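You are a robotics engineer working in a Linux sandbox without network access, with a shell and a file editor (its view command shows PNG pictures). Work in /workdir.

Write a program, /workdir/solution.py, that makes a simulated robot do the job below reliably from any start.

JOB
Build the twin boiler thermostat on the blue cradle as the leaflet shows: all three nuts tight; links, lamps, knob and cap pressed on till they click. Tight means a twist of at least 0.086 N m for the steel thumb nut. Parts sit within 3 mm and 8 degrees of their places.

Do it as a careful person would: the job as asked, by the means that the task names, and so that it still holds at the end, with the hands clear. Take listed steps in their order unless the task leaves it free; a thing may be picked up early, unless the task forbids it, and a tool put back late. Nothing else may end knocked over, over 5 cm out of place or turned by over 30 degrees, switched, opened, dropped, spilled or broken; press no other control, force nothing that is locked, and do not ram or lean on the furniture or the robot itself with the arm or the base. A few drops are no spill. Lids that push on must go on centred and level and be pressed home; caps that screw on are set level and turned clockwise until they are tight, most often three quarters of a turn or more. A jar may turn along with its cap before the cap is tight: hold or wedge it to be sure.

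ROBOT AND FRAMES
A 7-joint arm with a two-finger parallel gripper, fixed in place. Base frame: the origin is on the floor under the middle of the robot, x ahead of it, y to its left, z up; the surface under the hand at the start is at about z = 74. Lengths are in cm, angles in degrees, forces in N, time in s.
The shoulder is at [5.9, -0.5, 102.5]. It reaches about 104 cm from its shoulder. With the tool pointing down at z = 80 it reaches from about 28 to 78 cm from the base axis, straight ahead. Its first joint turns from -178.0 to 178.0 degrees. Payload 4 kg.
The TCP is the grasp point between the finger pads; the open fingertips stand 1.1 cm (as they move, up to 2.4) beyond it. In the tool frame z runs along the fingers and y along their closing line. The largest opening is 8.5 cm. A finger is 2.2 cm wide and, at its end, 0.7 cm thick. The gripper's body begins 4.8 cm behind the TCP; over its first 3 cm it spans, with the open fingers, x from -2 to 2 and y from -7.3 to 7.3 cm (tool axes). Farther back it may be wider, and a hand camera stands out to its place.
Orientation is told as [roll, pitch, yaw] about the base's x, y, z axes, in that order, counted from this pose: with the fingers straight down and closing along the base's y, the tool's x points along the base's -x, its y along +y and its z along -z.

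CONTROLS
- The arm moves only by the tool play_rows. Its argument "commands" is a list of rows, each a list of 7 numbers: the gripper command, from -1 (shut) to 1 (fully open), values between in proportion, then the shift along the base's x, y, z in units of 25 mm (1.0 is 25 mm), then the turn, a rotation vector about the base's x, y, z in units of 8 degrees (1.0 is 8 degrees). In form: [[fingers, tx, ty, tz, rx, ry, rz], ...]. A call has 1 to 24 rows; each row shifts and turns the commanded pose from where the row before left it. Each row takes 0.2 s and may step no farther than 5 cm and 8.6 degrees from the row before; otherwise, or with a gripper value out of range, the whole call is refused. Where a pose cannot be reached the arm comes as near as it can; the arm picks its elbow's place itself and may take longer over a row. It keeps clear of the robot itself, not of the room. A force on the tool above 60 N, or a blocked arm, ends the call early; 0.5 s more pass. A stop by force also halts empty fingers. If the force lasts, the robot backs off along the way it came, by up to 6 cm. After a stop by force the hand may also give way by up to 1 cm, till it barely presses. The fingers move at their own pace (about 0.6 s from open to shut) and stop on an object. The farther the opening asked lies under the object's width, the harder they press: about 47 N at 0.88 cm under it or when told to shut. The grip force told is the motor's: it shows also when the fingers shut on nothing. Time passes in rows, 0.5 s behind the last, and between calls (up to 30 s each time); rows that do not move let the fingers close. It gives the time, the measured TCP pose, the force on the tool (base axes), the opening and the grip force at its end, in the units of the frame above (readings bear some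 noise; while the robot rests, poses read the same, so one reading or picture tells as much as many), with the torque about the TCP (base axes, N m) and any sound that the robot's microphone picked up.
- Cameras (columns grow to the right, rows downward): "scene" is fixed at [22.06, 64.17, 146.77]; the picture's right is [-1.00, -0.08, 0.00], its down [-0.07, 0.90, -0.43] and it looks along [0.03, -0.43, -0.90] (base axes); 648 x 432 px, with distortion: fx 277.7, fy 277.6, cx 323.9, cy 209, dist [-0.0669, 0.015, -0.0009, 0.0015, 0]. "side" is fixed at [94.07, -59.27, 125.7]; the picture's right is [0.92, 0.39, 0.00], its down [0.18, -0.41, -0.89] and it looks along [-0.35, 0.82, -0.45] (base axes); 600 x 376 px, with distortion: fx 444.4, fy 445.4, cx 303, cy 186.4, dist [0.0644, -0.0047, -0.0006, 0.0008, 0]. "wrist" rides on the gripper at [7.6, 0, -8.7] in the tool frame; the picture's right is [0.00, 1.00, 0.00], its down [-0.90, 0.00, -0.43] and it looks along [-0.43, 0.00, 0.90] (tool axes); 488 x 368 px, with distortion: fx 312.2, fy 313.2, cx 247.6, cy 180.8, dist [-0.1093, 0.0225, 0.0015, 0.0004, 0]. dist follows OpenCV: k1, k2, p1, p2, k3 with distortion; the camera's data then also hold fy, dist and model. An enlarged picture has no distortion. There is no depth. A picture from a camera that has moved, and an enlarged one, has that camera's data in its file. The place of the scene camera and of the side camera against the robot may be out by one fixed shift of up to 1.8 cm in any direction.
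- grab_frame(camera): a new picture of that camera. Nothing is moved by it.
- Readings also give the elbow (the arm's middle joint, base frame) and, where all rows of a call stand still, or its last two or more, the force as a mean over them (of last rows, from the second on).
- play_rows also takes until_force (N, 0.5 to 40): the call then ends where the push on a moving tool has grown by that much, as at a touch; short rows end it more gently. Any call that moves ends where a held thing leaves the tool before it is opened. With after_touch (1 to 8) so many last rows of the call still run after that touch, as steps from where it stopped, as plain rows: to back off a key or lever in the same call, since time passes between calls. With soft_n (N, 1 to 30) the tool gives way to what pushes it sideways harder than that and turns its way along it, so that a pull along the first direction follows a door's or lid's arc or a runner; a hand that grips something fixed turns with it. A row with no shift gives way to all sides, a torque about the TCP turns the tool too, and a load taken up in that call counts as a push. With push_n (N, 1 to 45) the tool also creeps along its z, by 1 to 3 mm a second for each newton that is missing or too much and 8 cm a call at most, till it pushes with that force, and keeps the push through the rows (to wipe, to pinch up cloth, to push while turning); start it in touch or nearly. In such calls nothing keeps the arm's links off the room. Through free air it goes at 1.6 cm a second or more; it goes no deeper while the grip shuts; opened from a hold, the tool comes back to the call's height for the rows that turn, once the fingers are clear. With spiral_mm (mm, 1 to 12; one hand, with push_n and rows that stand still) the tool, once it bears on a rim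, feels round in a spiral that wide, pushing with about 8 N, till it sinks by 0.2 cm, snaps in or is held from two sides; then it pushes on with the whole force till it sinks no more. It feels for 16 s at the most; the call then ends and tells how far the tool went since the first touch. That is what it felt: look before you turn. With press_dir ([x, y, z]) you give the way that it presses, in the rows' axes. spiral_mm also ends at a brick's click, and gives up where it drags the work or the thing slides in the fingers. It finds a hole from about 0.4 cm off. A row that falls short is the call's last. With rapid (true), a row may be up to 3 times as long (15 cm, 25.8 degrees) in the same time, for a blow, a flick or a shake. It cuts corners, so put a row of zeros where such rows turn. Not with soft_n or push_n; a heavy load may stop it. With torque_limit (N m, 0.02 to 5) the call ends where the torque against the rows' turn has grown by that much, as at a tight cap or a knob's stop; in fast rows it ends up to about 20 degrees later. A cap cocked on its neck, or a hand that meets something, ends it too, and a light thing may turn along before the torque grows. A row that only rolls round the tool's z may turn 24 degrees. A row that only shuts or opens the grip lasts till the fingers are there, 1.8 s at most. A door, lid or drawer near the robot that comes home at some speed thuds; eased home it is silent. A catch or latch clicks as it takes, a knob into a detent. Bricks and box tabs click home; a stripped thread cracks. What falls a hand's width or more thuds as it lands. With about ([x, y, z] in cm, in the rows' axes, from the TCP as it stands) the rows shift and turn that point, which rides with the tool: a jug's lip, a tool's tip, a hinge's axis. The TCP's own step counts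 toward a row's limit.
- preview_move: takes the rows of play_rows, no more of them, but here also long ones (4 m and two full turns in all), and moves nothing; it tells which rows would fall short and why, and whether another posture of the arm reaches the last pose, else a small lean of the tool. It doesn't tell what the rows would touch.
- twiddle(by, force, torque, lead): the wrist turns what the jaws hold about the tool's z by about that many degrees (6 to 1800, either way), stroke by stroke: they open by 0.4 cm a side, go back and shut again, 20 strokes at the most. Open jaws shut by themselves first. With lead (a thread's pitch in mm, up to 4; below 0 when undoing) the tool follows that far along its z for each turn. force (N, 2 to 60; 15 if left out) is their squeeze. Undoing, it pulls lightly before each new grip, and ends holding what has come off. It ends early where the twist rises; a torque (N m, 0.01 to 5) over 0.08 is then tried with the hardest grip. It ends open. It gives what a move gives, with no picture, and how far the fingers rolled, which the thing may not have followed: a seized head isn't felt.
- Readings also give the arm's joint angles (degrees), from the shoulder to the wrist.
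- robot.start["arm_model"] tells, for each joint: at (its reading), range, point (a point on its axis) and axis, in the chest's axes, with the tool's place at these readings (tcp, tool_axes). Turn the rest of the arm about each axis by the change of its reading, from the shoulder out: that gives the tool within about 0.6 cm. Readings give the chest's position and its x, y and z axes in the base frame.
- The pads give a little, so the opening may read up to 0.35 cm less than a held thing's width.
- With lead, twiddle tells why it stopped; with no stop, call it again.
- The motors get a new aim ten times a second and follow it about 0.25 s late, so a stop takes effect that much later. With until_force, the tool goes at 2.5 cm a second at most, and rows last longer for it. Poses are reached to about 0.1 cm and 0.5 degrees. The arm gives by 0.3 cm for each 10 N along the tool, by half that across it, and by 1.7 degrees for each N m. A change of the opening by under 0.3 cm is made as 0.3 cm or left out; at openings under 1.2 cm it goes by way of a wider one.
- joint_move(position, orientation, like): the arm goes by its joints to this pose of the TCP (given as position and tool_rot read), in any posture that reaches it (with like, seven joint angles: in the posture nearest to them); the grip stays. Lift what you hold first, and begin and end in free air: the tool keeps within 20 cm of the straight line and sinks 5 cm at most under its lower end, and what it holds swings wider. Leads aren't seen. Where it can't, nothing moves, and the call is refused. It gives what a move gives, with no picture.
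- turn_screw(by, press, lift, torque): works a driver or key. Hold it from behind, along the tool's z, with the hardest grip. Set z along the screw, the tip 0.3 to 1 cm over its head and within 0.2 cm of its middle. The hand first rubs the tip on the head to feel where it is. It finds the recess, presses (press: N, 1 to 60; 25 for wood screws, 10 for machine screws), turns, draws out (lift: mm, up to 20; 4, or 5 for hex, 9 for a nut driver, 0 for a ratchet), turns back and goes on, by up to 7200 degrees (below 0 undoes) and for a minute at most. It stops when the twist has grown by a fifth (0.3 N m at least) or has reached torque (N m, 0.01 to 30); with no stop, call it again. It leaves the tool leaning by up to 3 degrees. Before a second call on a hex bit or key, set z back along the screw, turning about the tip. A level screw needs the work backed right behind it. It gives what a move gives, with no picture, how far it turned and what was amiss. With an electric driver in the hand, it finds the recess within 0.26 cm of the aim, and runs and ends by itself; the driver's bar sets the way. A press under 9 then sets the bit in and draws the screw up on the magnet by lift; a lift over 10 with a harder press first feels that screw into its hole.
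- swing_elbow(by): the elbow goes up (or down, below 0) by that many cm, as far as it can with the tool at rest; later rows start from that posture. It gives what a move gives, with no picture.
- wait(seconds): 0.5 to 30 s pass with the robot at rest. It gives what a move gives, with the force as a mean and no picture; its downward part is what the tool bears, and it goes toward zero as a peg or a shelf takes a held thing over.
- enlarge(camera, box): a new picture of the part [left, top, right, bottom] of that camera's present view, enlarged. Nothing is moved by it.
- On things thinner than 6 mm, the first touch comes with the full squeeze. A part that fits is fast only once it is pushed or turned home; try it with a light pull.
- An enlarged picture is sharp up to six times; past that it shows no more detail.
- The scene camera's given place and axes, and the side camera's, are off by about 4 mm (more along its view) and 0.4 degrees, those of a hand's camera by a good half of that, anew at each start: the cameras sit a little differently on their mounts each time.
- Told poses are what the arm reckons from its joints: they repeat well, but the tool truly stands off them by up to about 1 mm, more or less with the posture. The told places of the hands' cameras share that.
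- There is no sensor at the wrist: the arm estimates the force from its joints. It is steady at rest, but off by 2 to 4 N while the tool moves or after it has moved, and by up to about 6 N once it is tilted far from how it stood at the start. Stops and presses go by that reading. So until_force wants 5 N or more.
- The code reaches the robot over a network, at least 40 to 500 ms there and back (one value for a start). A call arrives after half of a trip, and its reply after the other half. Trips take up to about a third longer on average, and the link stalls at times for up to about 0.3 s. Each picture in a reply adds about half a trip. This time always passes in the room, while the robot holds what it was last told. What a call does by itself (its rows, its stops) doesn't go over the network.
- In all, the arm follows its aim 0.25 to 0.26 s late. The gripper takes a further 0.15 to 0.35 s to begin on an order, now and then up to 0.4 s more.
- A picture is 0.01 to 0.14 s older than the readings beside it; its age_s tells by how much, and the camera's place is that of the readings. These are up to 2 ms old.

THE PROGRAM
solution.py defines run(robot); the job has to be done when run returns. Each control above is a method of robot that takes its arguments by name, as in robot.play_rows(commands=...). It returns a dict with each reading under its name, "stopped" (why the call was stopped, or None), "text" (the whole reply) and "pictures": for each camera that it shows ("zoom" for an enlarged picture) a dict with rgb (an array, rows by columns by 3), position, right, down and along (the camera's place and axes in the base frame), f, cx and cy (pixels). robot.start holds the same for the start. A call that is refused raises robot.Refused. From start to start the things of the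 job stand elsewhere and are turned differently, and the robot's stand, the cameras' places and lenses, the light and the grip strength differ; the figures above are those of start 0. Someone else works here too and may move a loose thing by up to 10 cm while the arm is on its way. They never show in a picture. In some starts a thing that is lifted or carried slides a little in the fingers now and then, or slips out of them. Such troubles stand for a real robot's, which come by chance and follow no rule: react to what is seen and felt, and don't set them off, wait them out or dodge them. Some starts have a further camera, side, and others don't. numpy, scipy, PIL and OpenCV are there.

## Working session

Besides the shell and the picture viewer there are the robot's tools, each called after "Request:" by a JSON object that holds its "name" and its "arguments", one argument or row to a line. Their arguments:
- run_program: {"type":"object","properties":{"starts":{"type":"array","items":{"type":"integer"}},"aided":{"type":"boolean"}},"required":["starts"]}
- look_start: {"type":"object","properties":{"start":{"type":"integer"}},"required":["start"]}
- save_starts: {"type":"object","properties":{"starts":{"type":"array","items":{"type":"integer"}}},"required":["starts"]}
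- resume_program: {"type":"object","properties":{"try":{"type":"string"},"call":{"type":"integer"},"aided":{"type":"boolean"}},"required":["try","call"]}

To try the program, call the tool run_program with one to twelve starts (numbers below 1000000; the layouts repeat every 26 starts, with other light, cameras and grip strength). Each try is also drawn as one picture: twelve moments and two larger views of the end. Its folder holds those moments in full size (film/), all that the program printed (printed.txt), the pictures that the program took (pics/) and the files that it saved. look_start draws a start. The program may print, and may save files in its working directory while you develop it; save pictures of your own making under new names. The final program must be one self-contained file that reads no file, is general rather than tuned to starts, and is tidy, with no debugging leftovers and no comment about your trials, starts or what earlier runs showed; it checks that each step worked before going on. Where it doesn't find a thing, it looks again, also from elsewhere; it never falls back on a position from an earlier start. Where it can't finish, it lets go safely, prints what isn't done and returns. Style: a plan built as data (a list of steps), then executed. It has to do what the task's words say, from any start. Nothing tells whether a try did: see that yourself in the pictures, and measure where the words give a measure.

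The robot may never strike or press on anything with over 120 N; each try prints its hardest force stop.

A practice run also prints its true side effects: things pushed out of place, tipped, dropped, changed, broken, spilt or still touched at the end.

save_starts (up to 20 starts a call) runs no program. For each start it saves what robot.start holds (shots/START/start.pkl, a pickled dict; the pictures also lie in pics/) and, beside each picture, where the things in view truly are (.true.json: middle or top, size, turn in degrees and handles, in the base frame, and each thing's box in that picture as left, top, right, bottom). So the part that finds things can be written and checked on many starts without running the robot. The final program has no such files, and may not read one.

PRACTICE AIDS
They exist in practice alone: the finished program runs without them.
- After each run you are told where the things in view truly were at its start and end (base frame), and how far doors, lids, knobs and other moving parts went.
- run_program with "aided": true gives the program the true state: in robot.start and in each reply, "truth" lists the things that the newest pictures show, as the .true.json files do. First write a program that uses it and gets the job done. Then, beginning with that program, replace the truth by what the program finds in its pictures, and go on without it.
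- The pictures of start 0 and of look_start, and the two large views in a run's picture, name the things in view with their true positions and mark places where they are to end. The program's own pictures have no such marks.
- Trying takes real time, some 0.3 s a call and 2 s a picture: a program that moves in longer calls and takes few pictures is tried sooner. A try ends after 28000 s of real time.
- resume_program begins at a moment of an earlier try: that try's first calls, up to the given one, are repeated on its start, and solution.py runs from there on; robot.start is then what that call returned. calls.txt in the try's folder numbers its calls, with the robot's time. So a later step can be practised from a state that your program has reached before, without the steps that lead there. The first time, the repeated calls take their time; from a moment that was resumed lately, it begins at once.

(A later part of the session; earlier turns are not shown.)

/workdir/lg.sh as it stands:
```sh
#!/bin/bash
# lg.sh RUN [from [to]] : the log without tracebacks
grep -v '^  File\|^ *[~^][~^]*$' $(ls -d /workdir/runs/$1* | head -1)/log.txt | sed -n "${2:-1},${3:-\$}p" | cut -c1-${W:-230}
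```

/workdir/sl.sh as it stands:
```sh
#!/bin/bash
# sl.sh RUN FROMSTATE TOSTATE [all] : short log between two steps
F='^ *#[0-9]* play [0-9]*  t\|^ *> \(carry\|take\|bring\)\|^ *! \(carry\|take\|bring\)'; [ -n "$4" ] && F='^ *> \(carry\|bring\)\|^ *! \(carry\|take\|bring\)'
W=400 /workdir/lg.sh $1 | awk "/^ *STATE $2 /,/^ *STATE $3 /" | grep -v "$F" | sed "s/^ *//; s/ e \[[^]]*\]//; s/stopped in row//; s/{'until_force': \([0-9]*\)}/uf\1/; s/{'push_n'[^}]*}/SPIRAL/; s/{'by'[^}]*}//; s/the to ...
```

View /workdir/runs/036_start35/film.png

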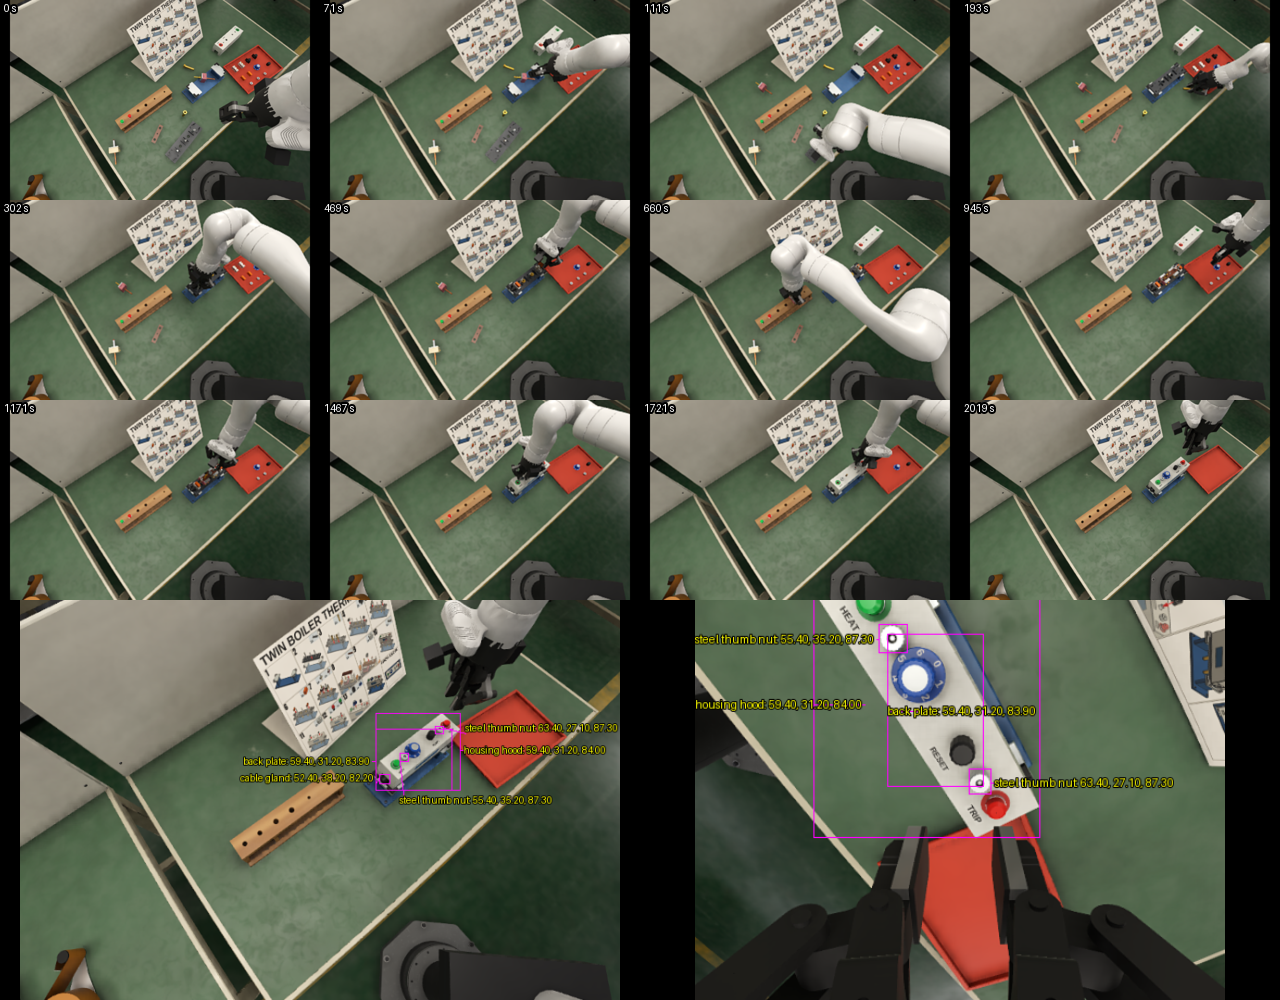

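```bash
cd /workdir && ./sl.sh 036_start35 12 13; ./sl.sh 036_start35 15 16
```

```text
STATE 12 call 442
> do middle nut (949s)
f160 nut q0.65 s0.65 v1.00 [-0.18 -0.03 0.01 -0.05 0.32 3.13]
f161 nut q0.65 s0.66 v1.00 [-0. -0. -0. -0. 0. 1.18]
#447 play 5 uf9 t953 [62.52, 5.81, 77.04] F [-0.4, 0.4, -2.1] w 2.72 0.0 j3 -15 
f162 plate q0.72 s0.68 v0.33 [ 0.05 0.07 0. -0.01 -0.01 -0.05]
f163 nut q0.49 s0.69 v1.00 [-0.02 -0.01 -0.03 0.06 0.03 -0.3 ]
f164 nut q0.49 s0.70 v1.00 [-0. -0.01 -0.06 0.15 -0.27 -1.03]
> put middle nut (978s)
#455 play 12 uf7 t966 [59.51, 31.13, 88.91] F [2.4, 0.7, 0.2] w 1.6 33.9 j3 -18 8: TOUCH
= lower 0.72
#456 play 3 SPIRAL t984 [59.51, 31.12, 88.62] F [-1.5, 0.2, 5.2] w 1.6 33.5 j3 -17 : [0.01, -0.03, -0.33]
#466 play 9 uf7 t996 [59.7, 30.89, 88.94] F [0.7, 0.6, -0.7] w 1.6 34.1 j3 -17 5: TOUCH
= lower 0.75
! put the nut does not go into its place
! do the nut does not go into its place
> do middle nut (1063s)
f165 plate q0.75 s0.69 v0.30 [ 0.03 -0.03 0. -0. -0.01 0.1 ]
f166 nut q0.49 s0.70 v1.00 [-0.01 0.04 -0.01 0.06 0.26 -0.36]
f167 nut q0.48 s0.70 v1.00 [ 0. 0.04 -0.02 0.2 0.44 -1.14]
> put middle nut (1070s)
#472 play 13 uf7 t1004 [59.53, 31.14, 88.63] F [-1.1, -0.8, 1.9] w 1.6 34.0 j3 -16 8: TOUCH
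= lower 0.45
= put 0.43
> screw nut (1090s)
f168 nut q0.68 s0.65 v1.00 [-0.02 0.01 0.02 0.08 0.03 -1.23]
#499 twid 0 t1121 [59.47, 31.09, 88.19] F [-0.3, -2.5, -0.5] w 2.48 0.0 j3 -31 fingers rolled: 40.0 strokes: 1
#504 twid 0 t1141 [59.44, 31.04, 88.22] F [0.5, -1.1, -1.0] w 2.48 0.1 j3 -28 fingers rolled: 40.0 strokes: 1
#509 twid 0 t1169 [59.51, 31.12, 88.21] F [-1.0, -0.8, -0.5] w 2.48 0.0 j3 -35 fingers rolled: 2.0 strokes: 2 stopped: the twist at the wrist rose to the torque asked for
f169 nut q0.69 s0.69 v1.00 [-0.08 -0.01 -0.3 -0.15 -0.54 0.57]
STATE 13 call 511
STATE 15 call 614
> do right nut (1924s)
f197 nut q0.68 s0.71 v1.00 [-0.19 0.01 0.02 0.07 0.26 3.49]
f198 nut q0.67 s0.71 v1.00 [-0.01 0. 0. 0. 0. 2.72]
#618 play 5 uf9 t1535 [69.32, -2.71, 77.04] F [0.7, -1.2, -0.3] w 2.68 0.0 j3 -5 
f199 hood q0.81 s0.85 v0.57 [-0. 0.1 0. 0.02 -0.03 0.27]
f200 nut q0.59 s0.71 v1.00 [-0.01 -0.01 -0.02 -0.03 -0.24 -0.21]
f201 nut q0.59 s0.72 v1.00 [-0. -0.01 -0.04 -0.07 -0.55 -0.94]
> put right nut (1949s)
#626 play 13 uf7 t1550 [63.42, 27.2, 90.18] F [1.5, -1.2, -2.8] w 1.6 37.0 j3 -7 9: TOUCH
= lower 0.65
#627 play 3 SPIRAL t1568 [63.45, 27.16, 89.94] F [-4.3, -7.8, 8.5] w 1.6 36.8 j3 -6 : [0.04, 0.02, -0.01]
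#637 play 9 uf7 t1579 [63.35, 27.49, 90.24] F [-0.7, -1.4, 1.0] w 1.6 37.9 j3 -6 5: TOUCH
= lower 0.71
! put the nut does not go into its place
! do the nut does not go into its place
> do right nut (2038s)
f202 hood q0.80 s0.83 v0.56 [-0.01 0.04 0.01 0.01 -0.03 -0.17]
f203 nut q0.59 s0.72 v1.00 [-0.04 0.02 -0.05 0.05 -0.33 -0.1 ]
f204 nut q0.60 s0.73 v1.00 [-0. 0.02 -0.11 0.06 -0.73 -0.45]
> put right nut (2046s)
#644 play 13 uf7 t1589 [63.45, 27.23, 90.18] F [0.3, -2.7, -1.2] w 1.6 37.8 j3 -6 8: TOUCH
= lower 0.7
#645 play 3 SPIRAL t1606 [63.38, 27.15, 89.89] F [0.9, 0.7, 5.8] w 1.6 38.2 j3 -5 : [-0.05, -0.1, -0.33]
#656 play 7 uf7 t1619 [63.38, 26.78, 90.2] F [-0.2, -2.1, -0.7] w 1.6 37.5 j3 -5 5: TOUCH
= lower 0.72
! put the nut does not go into its place
! do the nut does not go into its place
> do right nut (2138s)
f205 nut q0.60 s0.67 v1.00 [-0.03 -0.03 -0.04 0.17 -0.01 -0.35]
f206 nut q0.57 s0.60 v1.00 [-0. -0.03 -0.09 -0.24 4.78 -0.31]
#662 play 6 uf7 t1631 [58.04, 18.06, 76.63] F [-0.2, -1.4, 0.0] w 1.6 37.2 j3 -25 6: TOUCH
= lower 0.05
f207 nut q0.67 s0.70 v1.00 [ 0.05 0.06 0.01 -0.42 -0.26 -1.53]
f208 nut q0.67 s0.70 v1.00 [ 0. 0. 0. -0. -0. -0.12]
#668 play 5 uf9 t1642 [58.04, 18.07, 76.72] F [1.6, -1.7, -0.3] w 2.6 0.1 j3 -32 
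f209 hood q0.80 s0.83 v0.56 [ 0.01 -0.08 0. 0.01 -0.03 -0.13]
f210 nut q0.56 s0.65 v1.00 [-0.03 -0.03 -0.05 0.11 -0.18 0.09]
f211 nut q0.56 s0.66 v1.00 [-0. -0.03 -0.1 0.3 -0.7 0.1 ]
> put right nut (2181s)
#677 play 13 uf7 t1660 [63.59, 27.13, 90.27] F [-0.4, 1.9, -0.3] w 1.48 26.7 j3 -4 9: TOUCH
= lower 0.73
#678 play 3 SPIRAL t1678 [63.34, 27.05, 89.87] F [1.0, 3.3, 6.3] w 1.48 26.9 j3 -4 : [-0.25, -0.09, -0.42]
#689 play 7 uf7 t1691 [63.34, 27.04, 89.87] F [2.5, 2.0, -1.1] w 1.48 26.3 j3 -4 7: TOUCH
= lower 0.33
f212 nut q0.39 s0.28 v0.99 [-1.15 -0.15 0.01 -0.33 -4.79 0.16]
= gone_astray 0.0
= put 0.31
> screw nut (2301s)
f213 nut q0.73 s0.64 v1.00 [-0.04 0. -0.05 -0.03 -0.05 0.56]
#717 twid 0 t1810 [63.48, 27.08, 89.52] F [0.1, -1.1, -1.9] w 2.48 0.1 j3 -21 fingers rolled: 40.0 strokes: 1
#722 twid 0 t1831 [63.44, 27.05, 89.58] F [0.4, -0.4, -1.5] w 2.48 0.1 j3 -20 fingers rolled: 40.0 strokes: 1
#727 twid 0 t1857 [63.4, 27.11, 89.58] F [1.1, -1.0, -2.5] w 2.48 0.0 j3 -27 fingers rolled: 1.0 strokes: 2 stopped: the twist at the wrist rose to the torque asked for
f214 nut q0.74 s0.67 v1.00 [-0.07 -0.03 -0.28 -0.11 -0.46 0.27]
STATE 16 call 729
```

```bash
cd /workdir && cat src/h_handling.py src/i_builder.py src/f_plan.py
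```

```text
# ---------------------------------------------------------------------------------------------
# Taking things and putting them down
# ---------------------------------------------------------------------------------------------
DROP = 0.25          # how far above its place a thing may be let go


class Handler(Lookout):
    """Brings loose things to a seat or out of the way."""

    def choose_grip(self, thing, seat, things):
        """The grip and its width with which to take a thing from among these things, if there is one."""
        if way_out(thing, things) is None or hardship(thing.name, thing.pose, bodies(things, [thing])) >= 30:
            return None, None
        choice, rise = (np.inf,), depth_in(thing, things) + 1.5
        if seat:
            choice = Prospects(thing, things, seat, []).best_grip(rise, thing.shunned)
        if choice[0] > REGRIP + 3:
            choice = Prospects(thing, things, seat, stations(thing, things)).best_grip(rise, thing.shunned)
        return choice[1:]

    def make_room(self, thing, seat):
        """Does something about a thing that cannot be taken as it lies."""
        if thing.shunned:
            thing.shunned = []
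            return
        neighbours = [(gap((thing.shape, thing.pose), (t.shape, t.pose), 6), t) for t in self.loose() if t is not thing]
        neighbours = [t for space, t in sorted(neighbours, key=lambda pair: pair[0]) if space < 6]
        for gone in [[t] for t in neighbours] + [neighbours] * (len(neighbours) > 1):
            if self.choose_grip(thing, seat, [t for t in self.things if t not in gone])[0] is not None:
                for other in gone:
                    if self.choose_grip(other, None, self.things)[0] is not None:
                        self.carry(other, None)
                        return
        self.drag(thing)

    def drag(self, thing):
        """Slides a thing to where it is easier to take, pushed from behind or under the fingertips."""
        arm, plan = self.arm, best_drag(thing, self.things, self.drags)
        if plan is None:
            thing.examined = False
            raise Trouble(f"the {thing.name} cannot be taken where it lies")
        tool, opening, way, pressing = plan
        planned, arm.opening, thing.examined = thing.pose, max(opening, 3.0 * pressing), False
        self.drags.append(plan)
        self.travel(raised(tool, tool[2, 3] + 5) if pressing else tool @ shift(z=-5))
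        if pressing and not (self.relocate(thing) and distance(thing.pose, planned) < 1):
            return
        arm.grip(opening)
        thing.dragged_from.append(thing.pose)
        if pressing:
            self.travel(moved(tool, thing.pose[:3, 3] - planned[:3, 3] + 1.2 * Z))
            motion = arm.drag(way[1:])
        else:
            motion = arm.shove(tool, way[-1])
        thing.pose = moved(motion @ thing.pose, (thing.pose - motion @ thing.pose)[2, 3] * Z)

    def line_up(self, thing, seat):
        """Brings the open fingers over a thing, and gives the grip and its width."""
        for attempt in range(7):
            if not thing.examined:
                self.examine(thing)
            grip, width = self.choose_grip(thing, seat, self.things)
            if grip is None:
                self.make_room(thing, seat)
                continue
            planned, self.arm.opening = thing.pose @ grip, width + SPARE
            thing.shunned.append(planned)
            self.travel(planned @ shift(z=-5))
            thing.shunned.pop()
            if not self.relocate(thing):
                thing.examined, thing.shunned = False, thing.shunned + [planned] * attempt
            elif (distance(thing.pose @ grip, planned) < 1.0 and norm(turn_between(thing.pose @ grip, planned)) < 30
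                  and np.isfinite(crowding(thing.pose @ grip, width, self.others(thing), 1.5))):
                return grip, width
        raise Trouble(f"no way is found to take the {thing.name}")

    def take(self, thing, seat):
        """Takes hold of a thing in a way that suits the seat, and lifts it."""
        arm, (grip, width) = self.arm, self.line_up(thing, seat)
        tool = thing.pose @ grip
        arm.follow([tool @ shift(z=-2.5)])
        met = arm.follow([tool], stride=0.5, until_force=9)
        if not met:
            arm.grip(width - 0.9)
        if met or abs(arm.width - width + 0.05) > 0.3:
            empty = arm.width < width - 0.7
            arm.grip(width + SPARE)
            self.back_off()
            if empty and thing.shunned:
                self.mirages.append(thing)
                self.lose(thing, thing.middle)
            thing.examined, thing.shunned = False, thing.shunned + [tool]
            raise Trouble(f"the fingers did not close on the {thing.name} as they should")
        self.hold = Hold(thing, grip @ shift(*(inv(tool) @ arm.tool)[:3, 3] * [1, 0, 1]), width)
        thing.shunned = []
        self.lift(way_out(thing, self.things, tool, width))

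    def lift(self, shifts):
        """Lifts the thing just taken by these shifts; past an overhang it feels its way, and gives up if it snags."""
        arm, thing, tool = self.arm, self.hold.thing, self.arm.aim
        way = [moved(tool, by) for by in shifts or [0.5 * Z]]
        arm.follow(way, stride=1.0)
        tight = shifts is None or len(shifts) > 1 and norm(shifts[-1][:2]) > 0
        snagged = tight and arm.follow([moved(arm.aim, 5 * Z)], 0.5, until_force=9)
        self.check_hold()
        if snagged:
            arm.follow([way[-1], moved(way[-1], (tool[2, 3] - way[-1][2, 3] + 0.3) * Z)], 0.5, until_force=9)
            self.let_go(moved(thing.pose, (way[-1] - tool)[:3, 3] * [1, 1, 0]))
            self.back_off()
            thing.examined = False
            raise Trouble(f"the {thing.name} catches on something above it")

    def choose_place(self, seat):
        """The place to which the held thing goes next, and its pose there: at worst, back where it was."""
        thing, grip, width = self.hold
        if seat:
            cost, place, T = Prospects(thing, self.things, seat, []).best_place(grip, width, drop=DROP)
            if cost < REGRIP + 3:
                return place, T
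        for goal in [seat] * bool(seat) + [None]:
            _, place, T = Prospects(thing, self.things, goal, stations(thing, self.things)).best_place(grip, width, drop=DROP)
            if place:
                return place, T
        return Place(thing.pose, depth_in(thing, self.things)), thing.pose

    def bring(self, seat):
        """Carries the held thing over the seat, or over a place on the way to it, and lines it up."""
        thing = self.hold.thing
        history = thing.put_down
        for _ in range(3):
            thing.put_down = history
            place, T = self.choose_place(seat)
            hover, twin = moved(T, (place.stroke + 1.5) * Z) @ self.hold.grip, inv(place.pose) @ T
            thing.put_down = history + [T] * (place is not seat)
            if place.holder:
                aside = [raised(moved(hover @ shift(0, 12 * s, -2), Z), hover[2, 3]) for s in BOTH]
                if thing.shape.radius > 8 or not self.measure_holder(place.holder, [hover], 0.54):
                    self.measure_holder(place.holder, [T for T in aside if self.room_at(T) > 1], 0.4)
            self.travel(hover)
            self.measure_hold()
            T = place.pose @ twin
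            if np.isfinite(crowding(moved(T, (place.drop + DROP) * Z) @ self.hold.grip, self.hold.width, self.others(), place.stroke)):
                break
        for height, stride in ((1.2, 1.0), (0.35, 0.5)):
            self.arm.follow([moved(T, (place.stroke + height) * Z) @ self.hold.grip], stride)
            self.check_hold()
        return place, T

    def height_over(self, T):
        return (self.arm.tool @ inv(self.hold.grip))[2, 3] - T[2, 3]

    def lower(self, T, stroke):
        """Lowers the held thing till it touches, and tells how far above the pose T it has stopped."""
        arm = self.arm
        for height, stride in [(stroke - 0.7, 0.15), (0.3, 0.5)] * bool(stroke > 2) + [(-0.6, 0.15)]:
            if self.height_over(T) > height + 0.1:
                if arm.follow([moved(arm.aim, (height - self.height_over(T)) * Z)], stride, until_force=7):
                    break
        self.check_hold()
        return self.height_over(T)

    def insert(self, T, stroke, proud):
        """Lowers the held thing to about that far above the pose T, feeling its way in if it catches.

        A thing that is well in but stops a little higher may only have slid in the fingers.
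        """
        left = self.lower(T, stroke)
        if left < proud or self.arm.clicked:
            return
        for _ in range(3):
            guided = self.arm.feel_in(0.2)
            before, left = left, self.lower(T, stroke)
            if self.arm.clicked:
                return
            if left < proud + 0.15 * guided or left > before - 0.1:
                break
        if left > np.clip(0.75 * stroke, proud, proud + 0.45) or stroke and self.gone_astray(moved(T, left * Z)):
            self.draw_back(T, stroke)

    def gone_astray(self, T):
        """Tells if the held thing shows beside the pose T, and if so takes it to lie that way in the fingers."""
        thing, grip, width = self.hold
        sight, tool = self.eye.look_at(thing.shape, T), self.arm.tool
        fit = find_pose(thing.shape, T, [sight], Leeway([0.4, 0.4, 0.04, 4, 4, 3]), self.others())
        off = (apply(fit.pose, thing.shape.middle) - apply(T, thing.shape.middle)) * [1, 1, 0]
        astray = norm(off) > 0.3 and fit.quality > CLEAR
        if astray:
            self.hold = Hold(thing, inv(moved(tool @ inv(grip), 0.15 * unit(off))) @ tool, width)
        return astray

    def draw_back(self, T, stroke, upside_down=False):
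        """Lifts the held thing off a place into which it does not go.

        One that has tumbled, looks nearly alike both ways and is refused twice is taken to be upside down.
        """
        (thing, grip, width), left = self.hold, self.height_over(T)
        self.arm.follow([moved(self.arm.aim, (stroke + 1.5 - left) * Z)], stride=1.0)
        thing.refusals += 1
        if upside_down or thing.tumbled and thing.kind.turned_over == "nearly" and thing.refusals % 2 == 0:
            thing.pose, self.hold = thing.pose @ overturn(thing.name), Hold(thing, overturn(thing.name) @ grip, width)
            raise Trouble(f"the {thing.name} seems to be upside down")
        raise Trouble(f"the {thing.name} does not go into its place")

    def let_go(self, T):
        thing, _, width = self.hold
        self.arm.grip(width + 0.7)
        thing.pose, self.hold = T, None

    def back_off(self):
        self.arm.follow([self.arm.tool @ shift(z=-5)], stride=1.5)

    def carry(self, thing, seat):
        """Takes a thing over its seat, by way of other places if it has to be taken anew; with no seat, aside."""
        for _ in range(4):
            if not self.hold:
                self.take(thing, seat)
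            place, T = self.bring(seat)
            if place is seat:
                return T
            self.insert(T, place.stroke, 0.6 if place.holder else 2.0)
            self.let_go(T)
            self.back_off()
            if seat is None:
                return T
        raise Trouble(f"the {thing.name} could not be turned the right way")


# ---------------------------------------------------------------------------------------------
# Doing the steps
# ---------------------------------------------------------------------------------------------
SWEEP = 100          # degrees that the fingers turn a nut in one stroke
PITCH = 0.08         # of the studs' thread
THREAD = 0.48        # how far above its seat a nut meets the thread
TIGHT = 0.12         # N m, with a margin over the twist that the job asks for
PUSH = 51            # N, the hardest push on a part that is to click
ATTEMPTS = 12


class Builder(Handler):
    def __init__(self, robot):
        super().__init__(robot)
        self.built = {}

    def put(self, step, T):
        """Lowers the held part onto its seat and lets it go; tells how high above the seat it was felt to be."""
        arm = self.arm
        arm.clicked = False
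        self.insert(T, step.stroke, {"set": 0.25, "press": 0.45, "screw": THREAD + 0.15}[step.finish])
        if step.finish == "press" and not arm.clicked:
            arm.push_home(self.height_over(T), PUSH - 10)
            if not arm.clicked and self.height_over(T) > 0.5:
                self.draw_back(T, step.stroke)
        if step.finish == "screw":
            if self.hold.thing.tumbled and self.height_over(T) < THREAD / 2.5:
                self.draw_back(T, step.stroke, upside_down=True)
            arm.follow([moved(spun(arm.aim, -SWEEP * Z, T[:3, 3]), -0.2 * Z)])
        left = self.height_over(T)
        self.let_go(T)
        self.back_off()
        return left

    def set(self, part, left):
        self.inspect(part, 2 * left if left > 0.25 else 0.0)

    def press(self, part, left):
        """Presses on a part's top with the shut fingers, unless it has clicked already."""
        arm, top = self.arm, part.pose @ shift(z=part.shape.high[2] + fingertip(0))
        if arm.clicked:
            return
        self.inspect(part, left + 0.3, left + 0.6)
        tool = min((top @ turn(Z, a) @ DOWN for a in range(0, 360, 15)),
                   key=lambda T: norm(turn_between(arm.tool, T)) / 90 + strain(T)
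                   - 5 * room(hand_shape(0.0), moved(T, -0.3 * Z), self.others(part), 0.4))
        arm.grip(0)
        self.travel(moved(tool, 2.5 * Z))
        arm.push_home(arm.tool[2, 3] - tool[2, 3], PUSH)
        self.back_off()
        arm.grip(OPEN / 2)
        if not arm.clicked:
            raise Trouble(f"the {part.name} does not click home")

    def screw(self, nut, left):
        """Runs a nut down with light strokes, and has the wrist confirm that it is tight."""
        self.inspect(nut, left + 0.3, left + 0.7)
        arm, axis, width, others = self.arm, nut.pose[:3, 3], nut.kind.pinches[0].width, self.others(nut)
        homes = [moved(turn(Z, a) @ DOWN, axis + (fingertip(width) + 0.3) * Z) for a in range(0, 360, 10)]
        home = min(homes, key=lambda T: norm(turn_between(arm.tool, T)) / 200 + max(
            min(crowding(tool, width, others, 2) + strain(tool), 9)
            for tool in (spun(T, -a * Z, axis) for a in range(0, SWEEP + 1, 25))))
        arm.opening, tight = width + 0.7, False
        self.travel(moved(home, 4 * Z))
        for turned in range(SWEEP, int(1.7 * 360 * THREAD / PITCH), 2 * SWEEP):
            arm.follow([home], stride=1.0)
            if turned > 0.8 * 360 * THREAD / PITCH or nut.turnings:
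                arm.follow([spun(home, -0.3 * SWEEP * Z, axis)])
                tight = arm.tighten(0.4 * SWEEP, TIGHT, PITCH)
                if tight:
                    break
                arm.follow([home])
            arm.spin(width, SWEEP, 2)
        nut.turnings += 1
        self.back_off()
        if not tight:
            if nut.tumbled and nut.turnings % 2 == 0:
                nut.pose = nut.pose @ overturn(nut.name)
            raise Trouble("the nut does not get tight")
        self.inspect(nut, THREAD)

    def clear_seat(self, part, seat):
        """Puts aside the loose things that would be in the part's way, or shut in by it."""
        placed = Thing(part.name, seat.pose)
        for thing in self.loose():
            space = [gap((placed.shape, placed.pose), (thing.shape, moved(thing.pose, rise * Z)), 8) for rise in range(9)]
            if thing is not part and space[0] < 8:
                before = [t for t in self.things if t is not part]
                if min(space) < 0.3 or (self.choose_grip(thing, None, before + [placed])[0] is None
                                        and self.choose_grip(thing, None, before)[0] is not None):
                    self.carry(thing, None)

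    def stock_up(self, name, attempt):
        """Looks for what is lost, and for the part that is needed if it isn't known where it is."""
        for look in range(attempt, attempt + 3):
            lost, known = self.lost is not None, list(self.things)
            if lost:
                self.look_round()
            missing = any(sum(t.name == key for t in self.things) < kind.count for key, kind in KINDS.items())
            if lost and missing or not self.loose(name) or not any(t.name == "cradle" for t in self.things):
                self.survey(6 * (look % 3 - 1) if look else 0)
            if all([self.confirm(t) for t in self.loose() if t.tumbled and t not in known]):
                break
        for cradle in (t for t in self.things if t.name == "cradle"):
            cradle.built_in, self.built["cradle"] = True, cradle
        if not self.loose(name) or "cradle" not in self.built:
            self.mirages = []
            raise Trouble(f"the {name if 'cradle' in self.built else 'cradle'} is not to be seen")

    def do(self, step, attempt):
        self.straighten()
        if self.hold and (self.hold.thing.name != step.part or attempt % 3 == 2):
            self.carry(self.hold.thing, None)
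        if not self.hold:
            self.stock_up(step.part, attempt)
        seat = Place(step.seat, step.stroke, LEAN[step.finish], self.built[step.holder], SWEEP * (step.finish == "screw"))
        part = self.hold.thing if self.hold else min(self.loose(step.part), key=lambda t: distance(t.pose, seat.pose))
        x, y, z = part.pose[:3, 3] - seat.pose[:3, 3]
        begun = (not self.hold and step.finish != "set" and np.hypot(x, y) < 0.35 and z < step.stroke
                 and angle(part.pose[:3, 2], Z) < 8 and (step.finish == "screw" or attempt % 3 < 2))
        if begun:
            part.pose = like(part.name, seat.pose, part.pose)
            self.look_down(part.middle, 18)
        elif not self.hold:
            self.clear_seat(part, seat)
        getattr(self, step.finish)(part, max(z, 0.3) if begun else self.put(step, self.carry(part, seat)))
        part.pose, part.built_in, self.built[step.label] = seat.pose, True, part

    def complete(self, step):
        """Does a step, trying again as long as that makes sense, and tells if it is done."""
        self.arm.clicked = False
        for attempt in range(ATTEMPTS):
            try:
                self.do(step, attempt)
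                return True
            except (Trouble, self.arm.robot.Refused) as trouble:
                print(f"{step.label}: {trouble}")
        return False

    def withdraw(self):
        """Puts down what the hand still holds, and takes the hand clear."""
        try:
            if self.hold:
                self.carry(self.hold.thing, None)
        except (Trouble, self.arm.robot.Refused) as trouble:
            print(trouble)
        if self.hold:
            self.arm.follow([moved(self.arm.aim, (TABLE - self.arm.aim[2, 3]) * Z)], 0.5, until_force=7)
            self.let_go(self.arm.tool @ inv(self.hold.grip))
            self.back_off()
        self.arm.follow([raised(self.arm.aim, TABLE + 28)])


def run(robot):
    builder = Builder(robot)
    for number, step in enumerate(PLAN):
        if not builder.complete(step):
            print("Not done:", ", ".join(rest.label for rest in PLAN[number:]))
            break
    builder.withdraw()


# ---------------------------------------------------------------------------------------------
# The leaflet's steps. A seat is a part's pose on its holder; the stroke is how far above the
# seat the two begin to meet.
# ---------------------------------------------------------------------------------------------
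Step = namedtuple("Step", "label part holder seat stroke finish")
PLAN = [
    Step("back plate", "plate", "cradle", shift(0, 0, 6.2), 0.7, "set"),
    Step("left sleeve", "sleeve", "back plate", shift(-2.9, 0, -4.228), 5.2, "set"),
    Step("right sleeve", "sleeve", "back plate", shift(2.9, 0, -4.228), 5.2, "set"),
    Step("left gland", "gland", "back plate", shift(-9.17, 0, 0.972) @ turn(Z, 180), 1.45, "set"),
    Step("right gland", "gland", "back plate", shift(9.17, 0, 0.972), 1.45, "set"),
    Step("left terminal block", "terminal", "back plate", shift(-7.54, 0, 0.972), 0.55, "set"),
    Step("right terminal block", "terminal", "back plate", shift(7.54, 0, 0.972), 0.55, "set"),
    Step("left link", "link", "left terminal block", shift(0, 0, 1.8), 0.8, "press"),
    Step("right link", "link", "right terminal block", shift(0, 0, 1.8), 0.8, "press"),
    Step("control thermostat", "control", "back plate", shift(-2.9, 0, 1.852), 4.95, "set"),
    Step("safety limiter", "limiter", "back plate", shift(2.9, 0, 1.852), 4.95, "set"),
    Step("clamp bar", "bar", "back plate", shift(0, 0, 4.452), 3.45, "set"),
    Step("middle nut", "nut", "back plate", shift(0, 0, 5.242), 0.87, "screw"),
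    Step("hood", "hood", "back plate", shift(0, 0, 0.972), 6.95, "set"),
    Step("left nut", "nut", "hood", shift(-5.71, 0, 5.6), 0.83, "screw"),
    Step("right nut", "nut", "hood", shift(5.71, 0, 5.6), 0.83, "screw"),
    Step("green lamp", "green lamp", "hood", shift(-8.2, 0, 5.6), 1.07, "press"),
    Step("red lamp", "red lamp", "hood", shift(8.2, 0, 5.6), 1.07, "press"),
    Step("knob", "knob", "hood", shift(-2.9, 0, 5.7), 1.25, "press"),
    Step("reset cap", "cap", "hood", shift(2.9, 0, 5.7), 1.15, "press"),
]
LEAN = {"set": 50, "press": 20, "screw": 5}
```

```bash
cd /workdir && cat src/d_arm.py; ./sl.sh 036_start35 12 13 all | sed -n 14,34p
```

```text
# ---------------------------------------------------------------------------------------------
# The arm
# ---------------------------------------------------------------------------------------------
UPPER_ARM, FOREARM, HAND = 42.08, 31.44, 30.95
SHOULDER = np.array([6.0, 0.0, 102.5])
DOWN = turn(Y, 180)
OPEN = 8.5
STILL = np.zeros(6)


class Trouble(Exception):
    """Something did not go as it should; the step may be tried again."""


def camera_pose(picture):
    axes = np.array([picture["right"], picture["down"], picture["along"]]).T
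    return pose(Rotation.from_matrix(axes).as_matrix(), picture["position"])


def tool_pose(reply):
    return pose(Rotation.from_euler("xyz", reply["tool_rot"], degrees=True).as_matrix(), reply["position"]) @ DOWN


def posture(T):
    """The arm's posture, with the elbow straight above, for one tool pose or for many.

    It gives the wrist's distance from the shoulder, the forearm's heading and pitch, and the
    three angles of the wrist.
    """
    x, y, z = np.moveaxis(T[..., :3, 3] - HAND * T[..., :3, 2] - SHOULDER, -1, 0)
    pan, span = np.arctan2(y, x), np.sqrt(x * x + y * y + z * z)
    bend = np.arccos(np.clip((span ** 2 + FOREARM ** 2 - UPPER_ARM ** 2) / (2 * span * FOREARM), -1, 1))
    pitch = np.arctan2(np.hypot(x, y), z) + bend
    outward = np.cos(pan)[..., None] * T[..., 0, :3] + np.sin(pan)[..., None] * T[..., 1, :3]
    side = np.cos(pan)[..., None] * T[..., 1, :3] - np.sin(pan)[..., None] * T[..., 0, :3]
    under = np.cos(pitch)[..., None] * outward - np.sin(pitch)[..., None] * T[..., 2, :3]
    along = np.sin(pitch)[..., None] * outward + np.cos(pitch)[..., None] * T[..., 2, :3]
    angles = [pan, pitch, np.arctan2(side[..., 2], under[..., 2]), np.arccos(np.clip(along[..., 2], -1, 1)),
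              np.arctan2(-along[..., 1], along[..., 0])]
    return span, np.degrees(np.stack(angles, -1))


def orientation(angles):
    pan, pitch, roll, bend, spin = angles
    return (turn(Z, pan) @ turn(Y, pitch) @ turn(Z, roll) @ turn(Y, bend) @ turn(Z, spin + 180))[:3, :3]


def strain(T):
    """Zero for easy postures, rising toward the arm's limits, and infinite beyond them."""
    span, angles = posture(T)
    roll, bend, spin = np.moveaxis(np.abs(angles[..., 2:]), -1, 0)
    nearness = np.stack([(span - 69) / 4.1, (36 - span) / 6, (roll - 60) / 60, (30 - bend) / 20,
                         (bend - 100) / 12, (spin - 135) / 30, (angles[..., 0] - 90) / 20]).clip(0)
    return np.where(nearness.max(0) > 1, np.inf, (nearness ** 2).sum(0))


def supple(T, slack):
    """Whether the wrist's joints keep off their ends, but for that many degrees."""
    _, bend, spin = np.abs(posture(T)[1][2:])
    return bend < 112 + slack and spin < 165 + slack


class Arm:
    """Moves the tool along poses, and keeps the last readings."""

    def __init__(self, robot):
        self.robot, self.reply = robot, robot.start
        self.aim, self.opening, self.clicked = self.tool, OPEN, False

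    @property
    def tool(self):
        return tool_pose(self.reply)

    @property
    def width(self):
        return self.reply["width"]

    @property
    def wound_up(self):
        """Whether the arm is far from the posture for which the moves are planned."""
        _, lift, roll = self.reply["joint angles"][:3]
        return lift < -10 or abs(roll) > 70

    def call(self, control, **arguments):
        self.reply = getattr(self.robot, control)(**arguments)
        sounds = " ".join(line for line in self.reply["text"].splitlines() if line.startswith("heard"))
        self.clicked |= "snap" in sounds or "click" in sounds
        return self.reply

    def play(self, rows, openings=None, **options):
        """Plays rows of (shift, rotation vector), and tells why they were stopped, if they were."""
        fingers = np.clip(2 * np.array(openings or [self.opening] * len(rows)) / OPEN - 1, -1, 1)
        commands = np.c_[fingers, np.array(rows) / [2.5, 2.5, 2.5, 8, 8, 8]].tolist()
        for first in range(0, len(commands), 24):
            if self.call("play_rows", commands=commands[first:first + 24], **options)["stopped"]:
                self.aim = self.tool
                break
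        return self.reply["stopped"]

    def follow(self, poses, stride=3.5, **options):
        rows = []
        for T in poses:
            leg = np.r_[T[:3, 3] - self.aim[:3, 3], turn_between(self.aim, T)]
            count = int(max(norm(leg[:3]) / stride, norm(leg[3:]) / 8)) + 1
            rows += [leg / count] * count
            self.aim = T
        stopped = self.play(rows, **options)
        if not options:
            # The aim follows the readings, but for a share of what friction in the joints explains.
            lack, twist = self.aim[:3, 3] - self.tool[:3, 3], turn_between(self.tool, self.aim)
            self.aim = moved(spun(self.tool, twist * 0.3 / max(norm(twist), 0.45), self.tool[:3, 3]),
                             lack * 0.06 / max(norm(lack), 0.09))
        return stopped

    def grip(self, opening):
        opening = float(np.clip(opening, 0, OPEN))
        if opening != self.opening:
            self.opening = opening
            self.play([STILL] * 2)

    def unwind(self, T):
        """Goes to a pose by the joints, in the posture that has the elbow on top."""
        pan, _, roll, bend, _ = posture(T)[1]
        angles = Rotation.from_matrix((T @ DOWN)[:3, :3]).as_euler("xyz", degrees=True).tolist()
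        try:
            self.call("joint_move", position=T[:3, 3].tolist(), orientation=angles,
                      like=[pan, 30, 0, 90, roll, bend, wrap(angles[2] + 180 - pan)])
        except self.robot.Refused:
            pass
        self.aim = self.tool

    def ease_off(self):
        """Rises till the hand bears on nothing, but does not pull at what has clicked home."""
        risen = False
        for _ in range(10):
            height, push = self.tool[2, 3], self.reply["wrist_force"][2]
            if push < 5 and (risen or self.clicked):
                break
            self.play([np.r_[0, 0, max(0.028 * push, 0.08), 0, 0, 0]])
            risen = self.tool[2, 3] > height + 0.03
        self.aim = self.tool

    def feel_in(self, width):
        """Feels round for the hole under a held thing and pushes it in; tells if the hole was felt."""
        self.play([STILL] * 3, push_n=12, spiral_mm=10 * width, press_dir=[0, 0, -1])
        guided = "two sides" in self.reply["text"]
        self.ease_off()
        return guided

    def drag(self, motions):
        """Comes down on what is just below, takes it through level motions under a light push, and tells its motion."""
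        push, start = dict(push_n=8, press_dir=[0, 0, -1]), self.tool
        if self.follow([moved(self.aim, -2 * Z)], 0.2, until_force=7):
            self.play([STILL] * 2, **push)
            start = self.tool
            self.follow([M @ self.aim for M in motions], 0.7, **push)
        self.aim = end = self.tool
        self.follow([moved(end, 3 * Z)])
        return end @ inv(start) if end[2, 3] > start[2, 3] - 0.6 else np.eye(4)

    def shove(self, tool, motion):
        """Goes to a pose behind a thing, pushes it as far as it goes lightly, draws back, and tells its motion."""
        self.follow([tool], 0.5, until_force=9)
        start = self.aim
        self.follow([motion @ start], 0.5, until_force=12)
        end = self.aim
        self.follow([moved(end, -0.3 * unit(motion[:3, 3])) @ shift(z=-back) for back in (0, 5)], 1.5)
        return end @ inv(start)

    def push_home(self, depth, force):
        """Comes down by about that depth and pushes straight and ever harder, up to that force, till it clicks."""
        floor = self.tool[2, 3] - depth - 0.5
        self.follow([moved(self.aim, (floor - self.aim[2, 3]) * Z)], 0.2, until_force=10)
        for _ in range(14):
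            *side, push = self.reply["wrist_force"]
            relief = 0.015 * unit(side) * max(norm(side) - 4, 0)
            if (self.clicked or push > force or self.tool[2, 3] < floor
                    or self.play([np.r_[relief, -min(0.03 * (force + 5 - push), 0.45), 0, 0, 0]])):
                break
        self.ease_off()

    def spin(self, width, sweep, strokes):
        """Turns a nut clockwise with so light a grip that the pads slip once it is tight."""
        roll = np.r_[0, 0, 0, 0, 0, sweep / 5]
        self.opening = width + 0.7
        self.play(([STILL] + [-roll] * 5 + [STILL] + [roll] * 5) * strokes,
                  ([width - 0.3] * 6 + [self.opening] * 6) * strokes)

    def tighten(self, sweep, torque, pitch):
        """Turns a nut on by a short stroke, and tells if the twist has reached that torque."""
        self.call("twiddle", by=sweep, force=15, torque=torque, lead=10 * pitch)
        self.aim = self.tool
        return "rose to the torque" in self.reply["text"]


class Eye:
    """The camera on the hand."""

    def __init__(self, arm):
        self.arm, self.lens = arm, arm.robot.start["pictures"]["wrist"]
        self.mount = inv(arm.tool) @ camera_pose(self.lens)
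        self.error, self.cast = np.eye(4), np.zeros(2)

    def shoot(self, box=(0, 0, 1, 1)):
        """A picture of a part of the view, given in shares of its width and height."""
        box = np.round(np.tile(self.lens["rgb"].shape[1::-1], 2) * box).astype(int)
        picture = self.arm.robot.enlarge(camera="wrist", box=box.tolist())["pictures"]["zoom"]
        return picture, self.arm.tool, self.arm.width

    def develop(self, shot, hold=None):
        picture, tool, width = shot
        cover = [(hand_shape(round(width, 1), with_wrist=False), tool)]
        cover += [(hold.thing.shape, tool @ inv(hold.grip))] if hold else []
        return Sight(picture, camera_pose(picture) @ self.error, cover, self.cast)

    def calibrate(self, shots):
        self.error = camera_error([(picture, tool) for picture, tool, _ in shots[:4]])
        self.cast = colour_cast(np.concatenate([picture["rgb"] for picture, _, _ in shots]))

    def look_at(self, shape, T, hold=None, margin=1.0):
        """An enlarged picture of a shape."""
        seen = apply(inv(self.arm.tool @ self.mount @ self.error) @ T, shape.points)
        flat = seen[:, :2] / seen[:, 2:].clip(2)
        flat = flat / (1 + 0.1 * (flat ** 2).sum(1, keepdims=True).clip(0, 1))
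        size = np.array(self.lens["rgb"].shape[1::-1])
        shares = ((self.lens["f"] * flat + [self.lens["cx"], self.lens["cy"]]) / size).clip(0, 1)
        half = np.clip((np.ptp(shares, axis=0) / 2 + margin * self.lens["f"] / seen[:, 2].mean() / size).max(), 0.12, 0.5)
        centre = ((shares.min(0) + shares.max(0)) / 2).clip(half, 1 - half)
        return self.develop(self.shoot(np.r_[centre - half, centre + half]), hold)

    def viewpoint(self, bearing, radius, height, lean):
        """The tool pose that has the camera there, leaning outward from straight down."""
        R = turn(Z, bearing + 180) @ turn(Y, angle(self.mount[:3, 2], Z) + lean) @ DOWN
        camera = apply(turn(Z, bearing), [radius, 0, 0]) + [*SHOULDER[:2], height]
        return moved(R, camera - apply(R, self.mount[:3, 3]))
f163 nut q0.49 s0.69 v1.00 [-0.02 -0.01 -0.03 0.06 0.03 -0.3 ]
f164 nut q0.49 s0.70 v1.00 [-0. -0.01 -0.06 0.15 -0.27 -1.03]
#453 play 1 t963 [59.58, 31.1, 90.2] F [3.6, -2.4, 0.9] w 1.6 33.8 j3 -17 
#454 play 2 t964 [59.56, 31.13, 89.38] F [3.2, -1.1, 0.4] w 1.6 34.1 j3 -19 
> put middle nut (978s)
#455 play 12 uf7 t966 [59.51, 31.13, 88.91] F [2.4, 0.7, 0.2] w 1.6 33.9 j3 -18 8: TOUCH
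= lower 0.72
#456 play 3 SPIRAL t984 [59.51, 31.12, 88.62] F [-1.5, 0.2, 5.2] w 1.6 33.5 j3 -17 : [0.01, -0.03, -0.33]
#457 play 1 t985 [59.51, 31.12, 88.62] F [-0.8, 0.9, 4.2] w 1.6 33.9 j3 -17 
#458 play 1 t986 [59.51, 31.12, 88.62] F [-0.5, 1.2, 2.8] w 1.6 33.8 j3 -17 
#459 play 1 t987 [59.51, 31.12, 88.62] F [0.0, 1.5, 1.4] w 1.6 33.8 j3 -17 
#460 play 1 t988 [59.51, 31.12, 88.62] F [0.3, 1.9, -0.1] w 1.6 34.2 j3 -17 
#461 play 1 t990 [59.51, 31.12, 88.62] F [0.7, 2.1, -1.3] w 1.6 34.8 j3 -17 
#462 play 1 t991 [59.51, 31.12, 88.62] F [1.0, 2.7, -2.9] w 1.6 33.7 j3 -17 
#463 play 1 t992 [59.51, 31.12, 88.62] F [0.9, 2.6, -2.5] w 1.6 33.8 j3 -17 
#464 play 1 t993 [59.51, 31.12, 88.62] F [1.2, 2.7, -3.9] w 1.6 33.6 j3 -17 
#465 play 1 t994 [59.57, 31.05, 88.9] F [0.3, 2.8, -0.7] w 1.6 34.1 j3 -17 
#466 play 9 uf7 t996 [59.7, 30.89, 88.94] F [0.7, 0.6, -0.7] w 1.6 34.1 j3 -17 5: TOUCH
= lower 0.75
#467 play 2 t997 [59.63, 30.99, 90.54] F [0.0, 0.2, -0.8] w 1.6 33.7 j3 -17 
! put the nut does not go into its place
```

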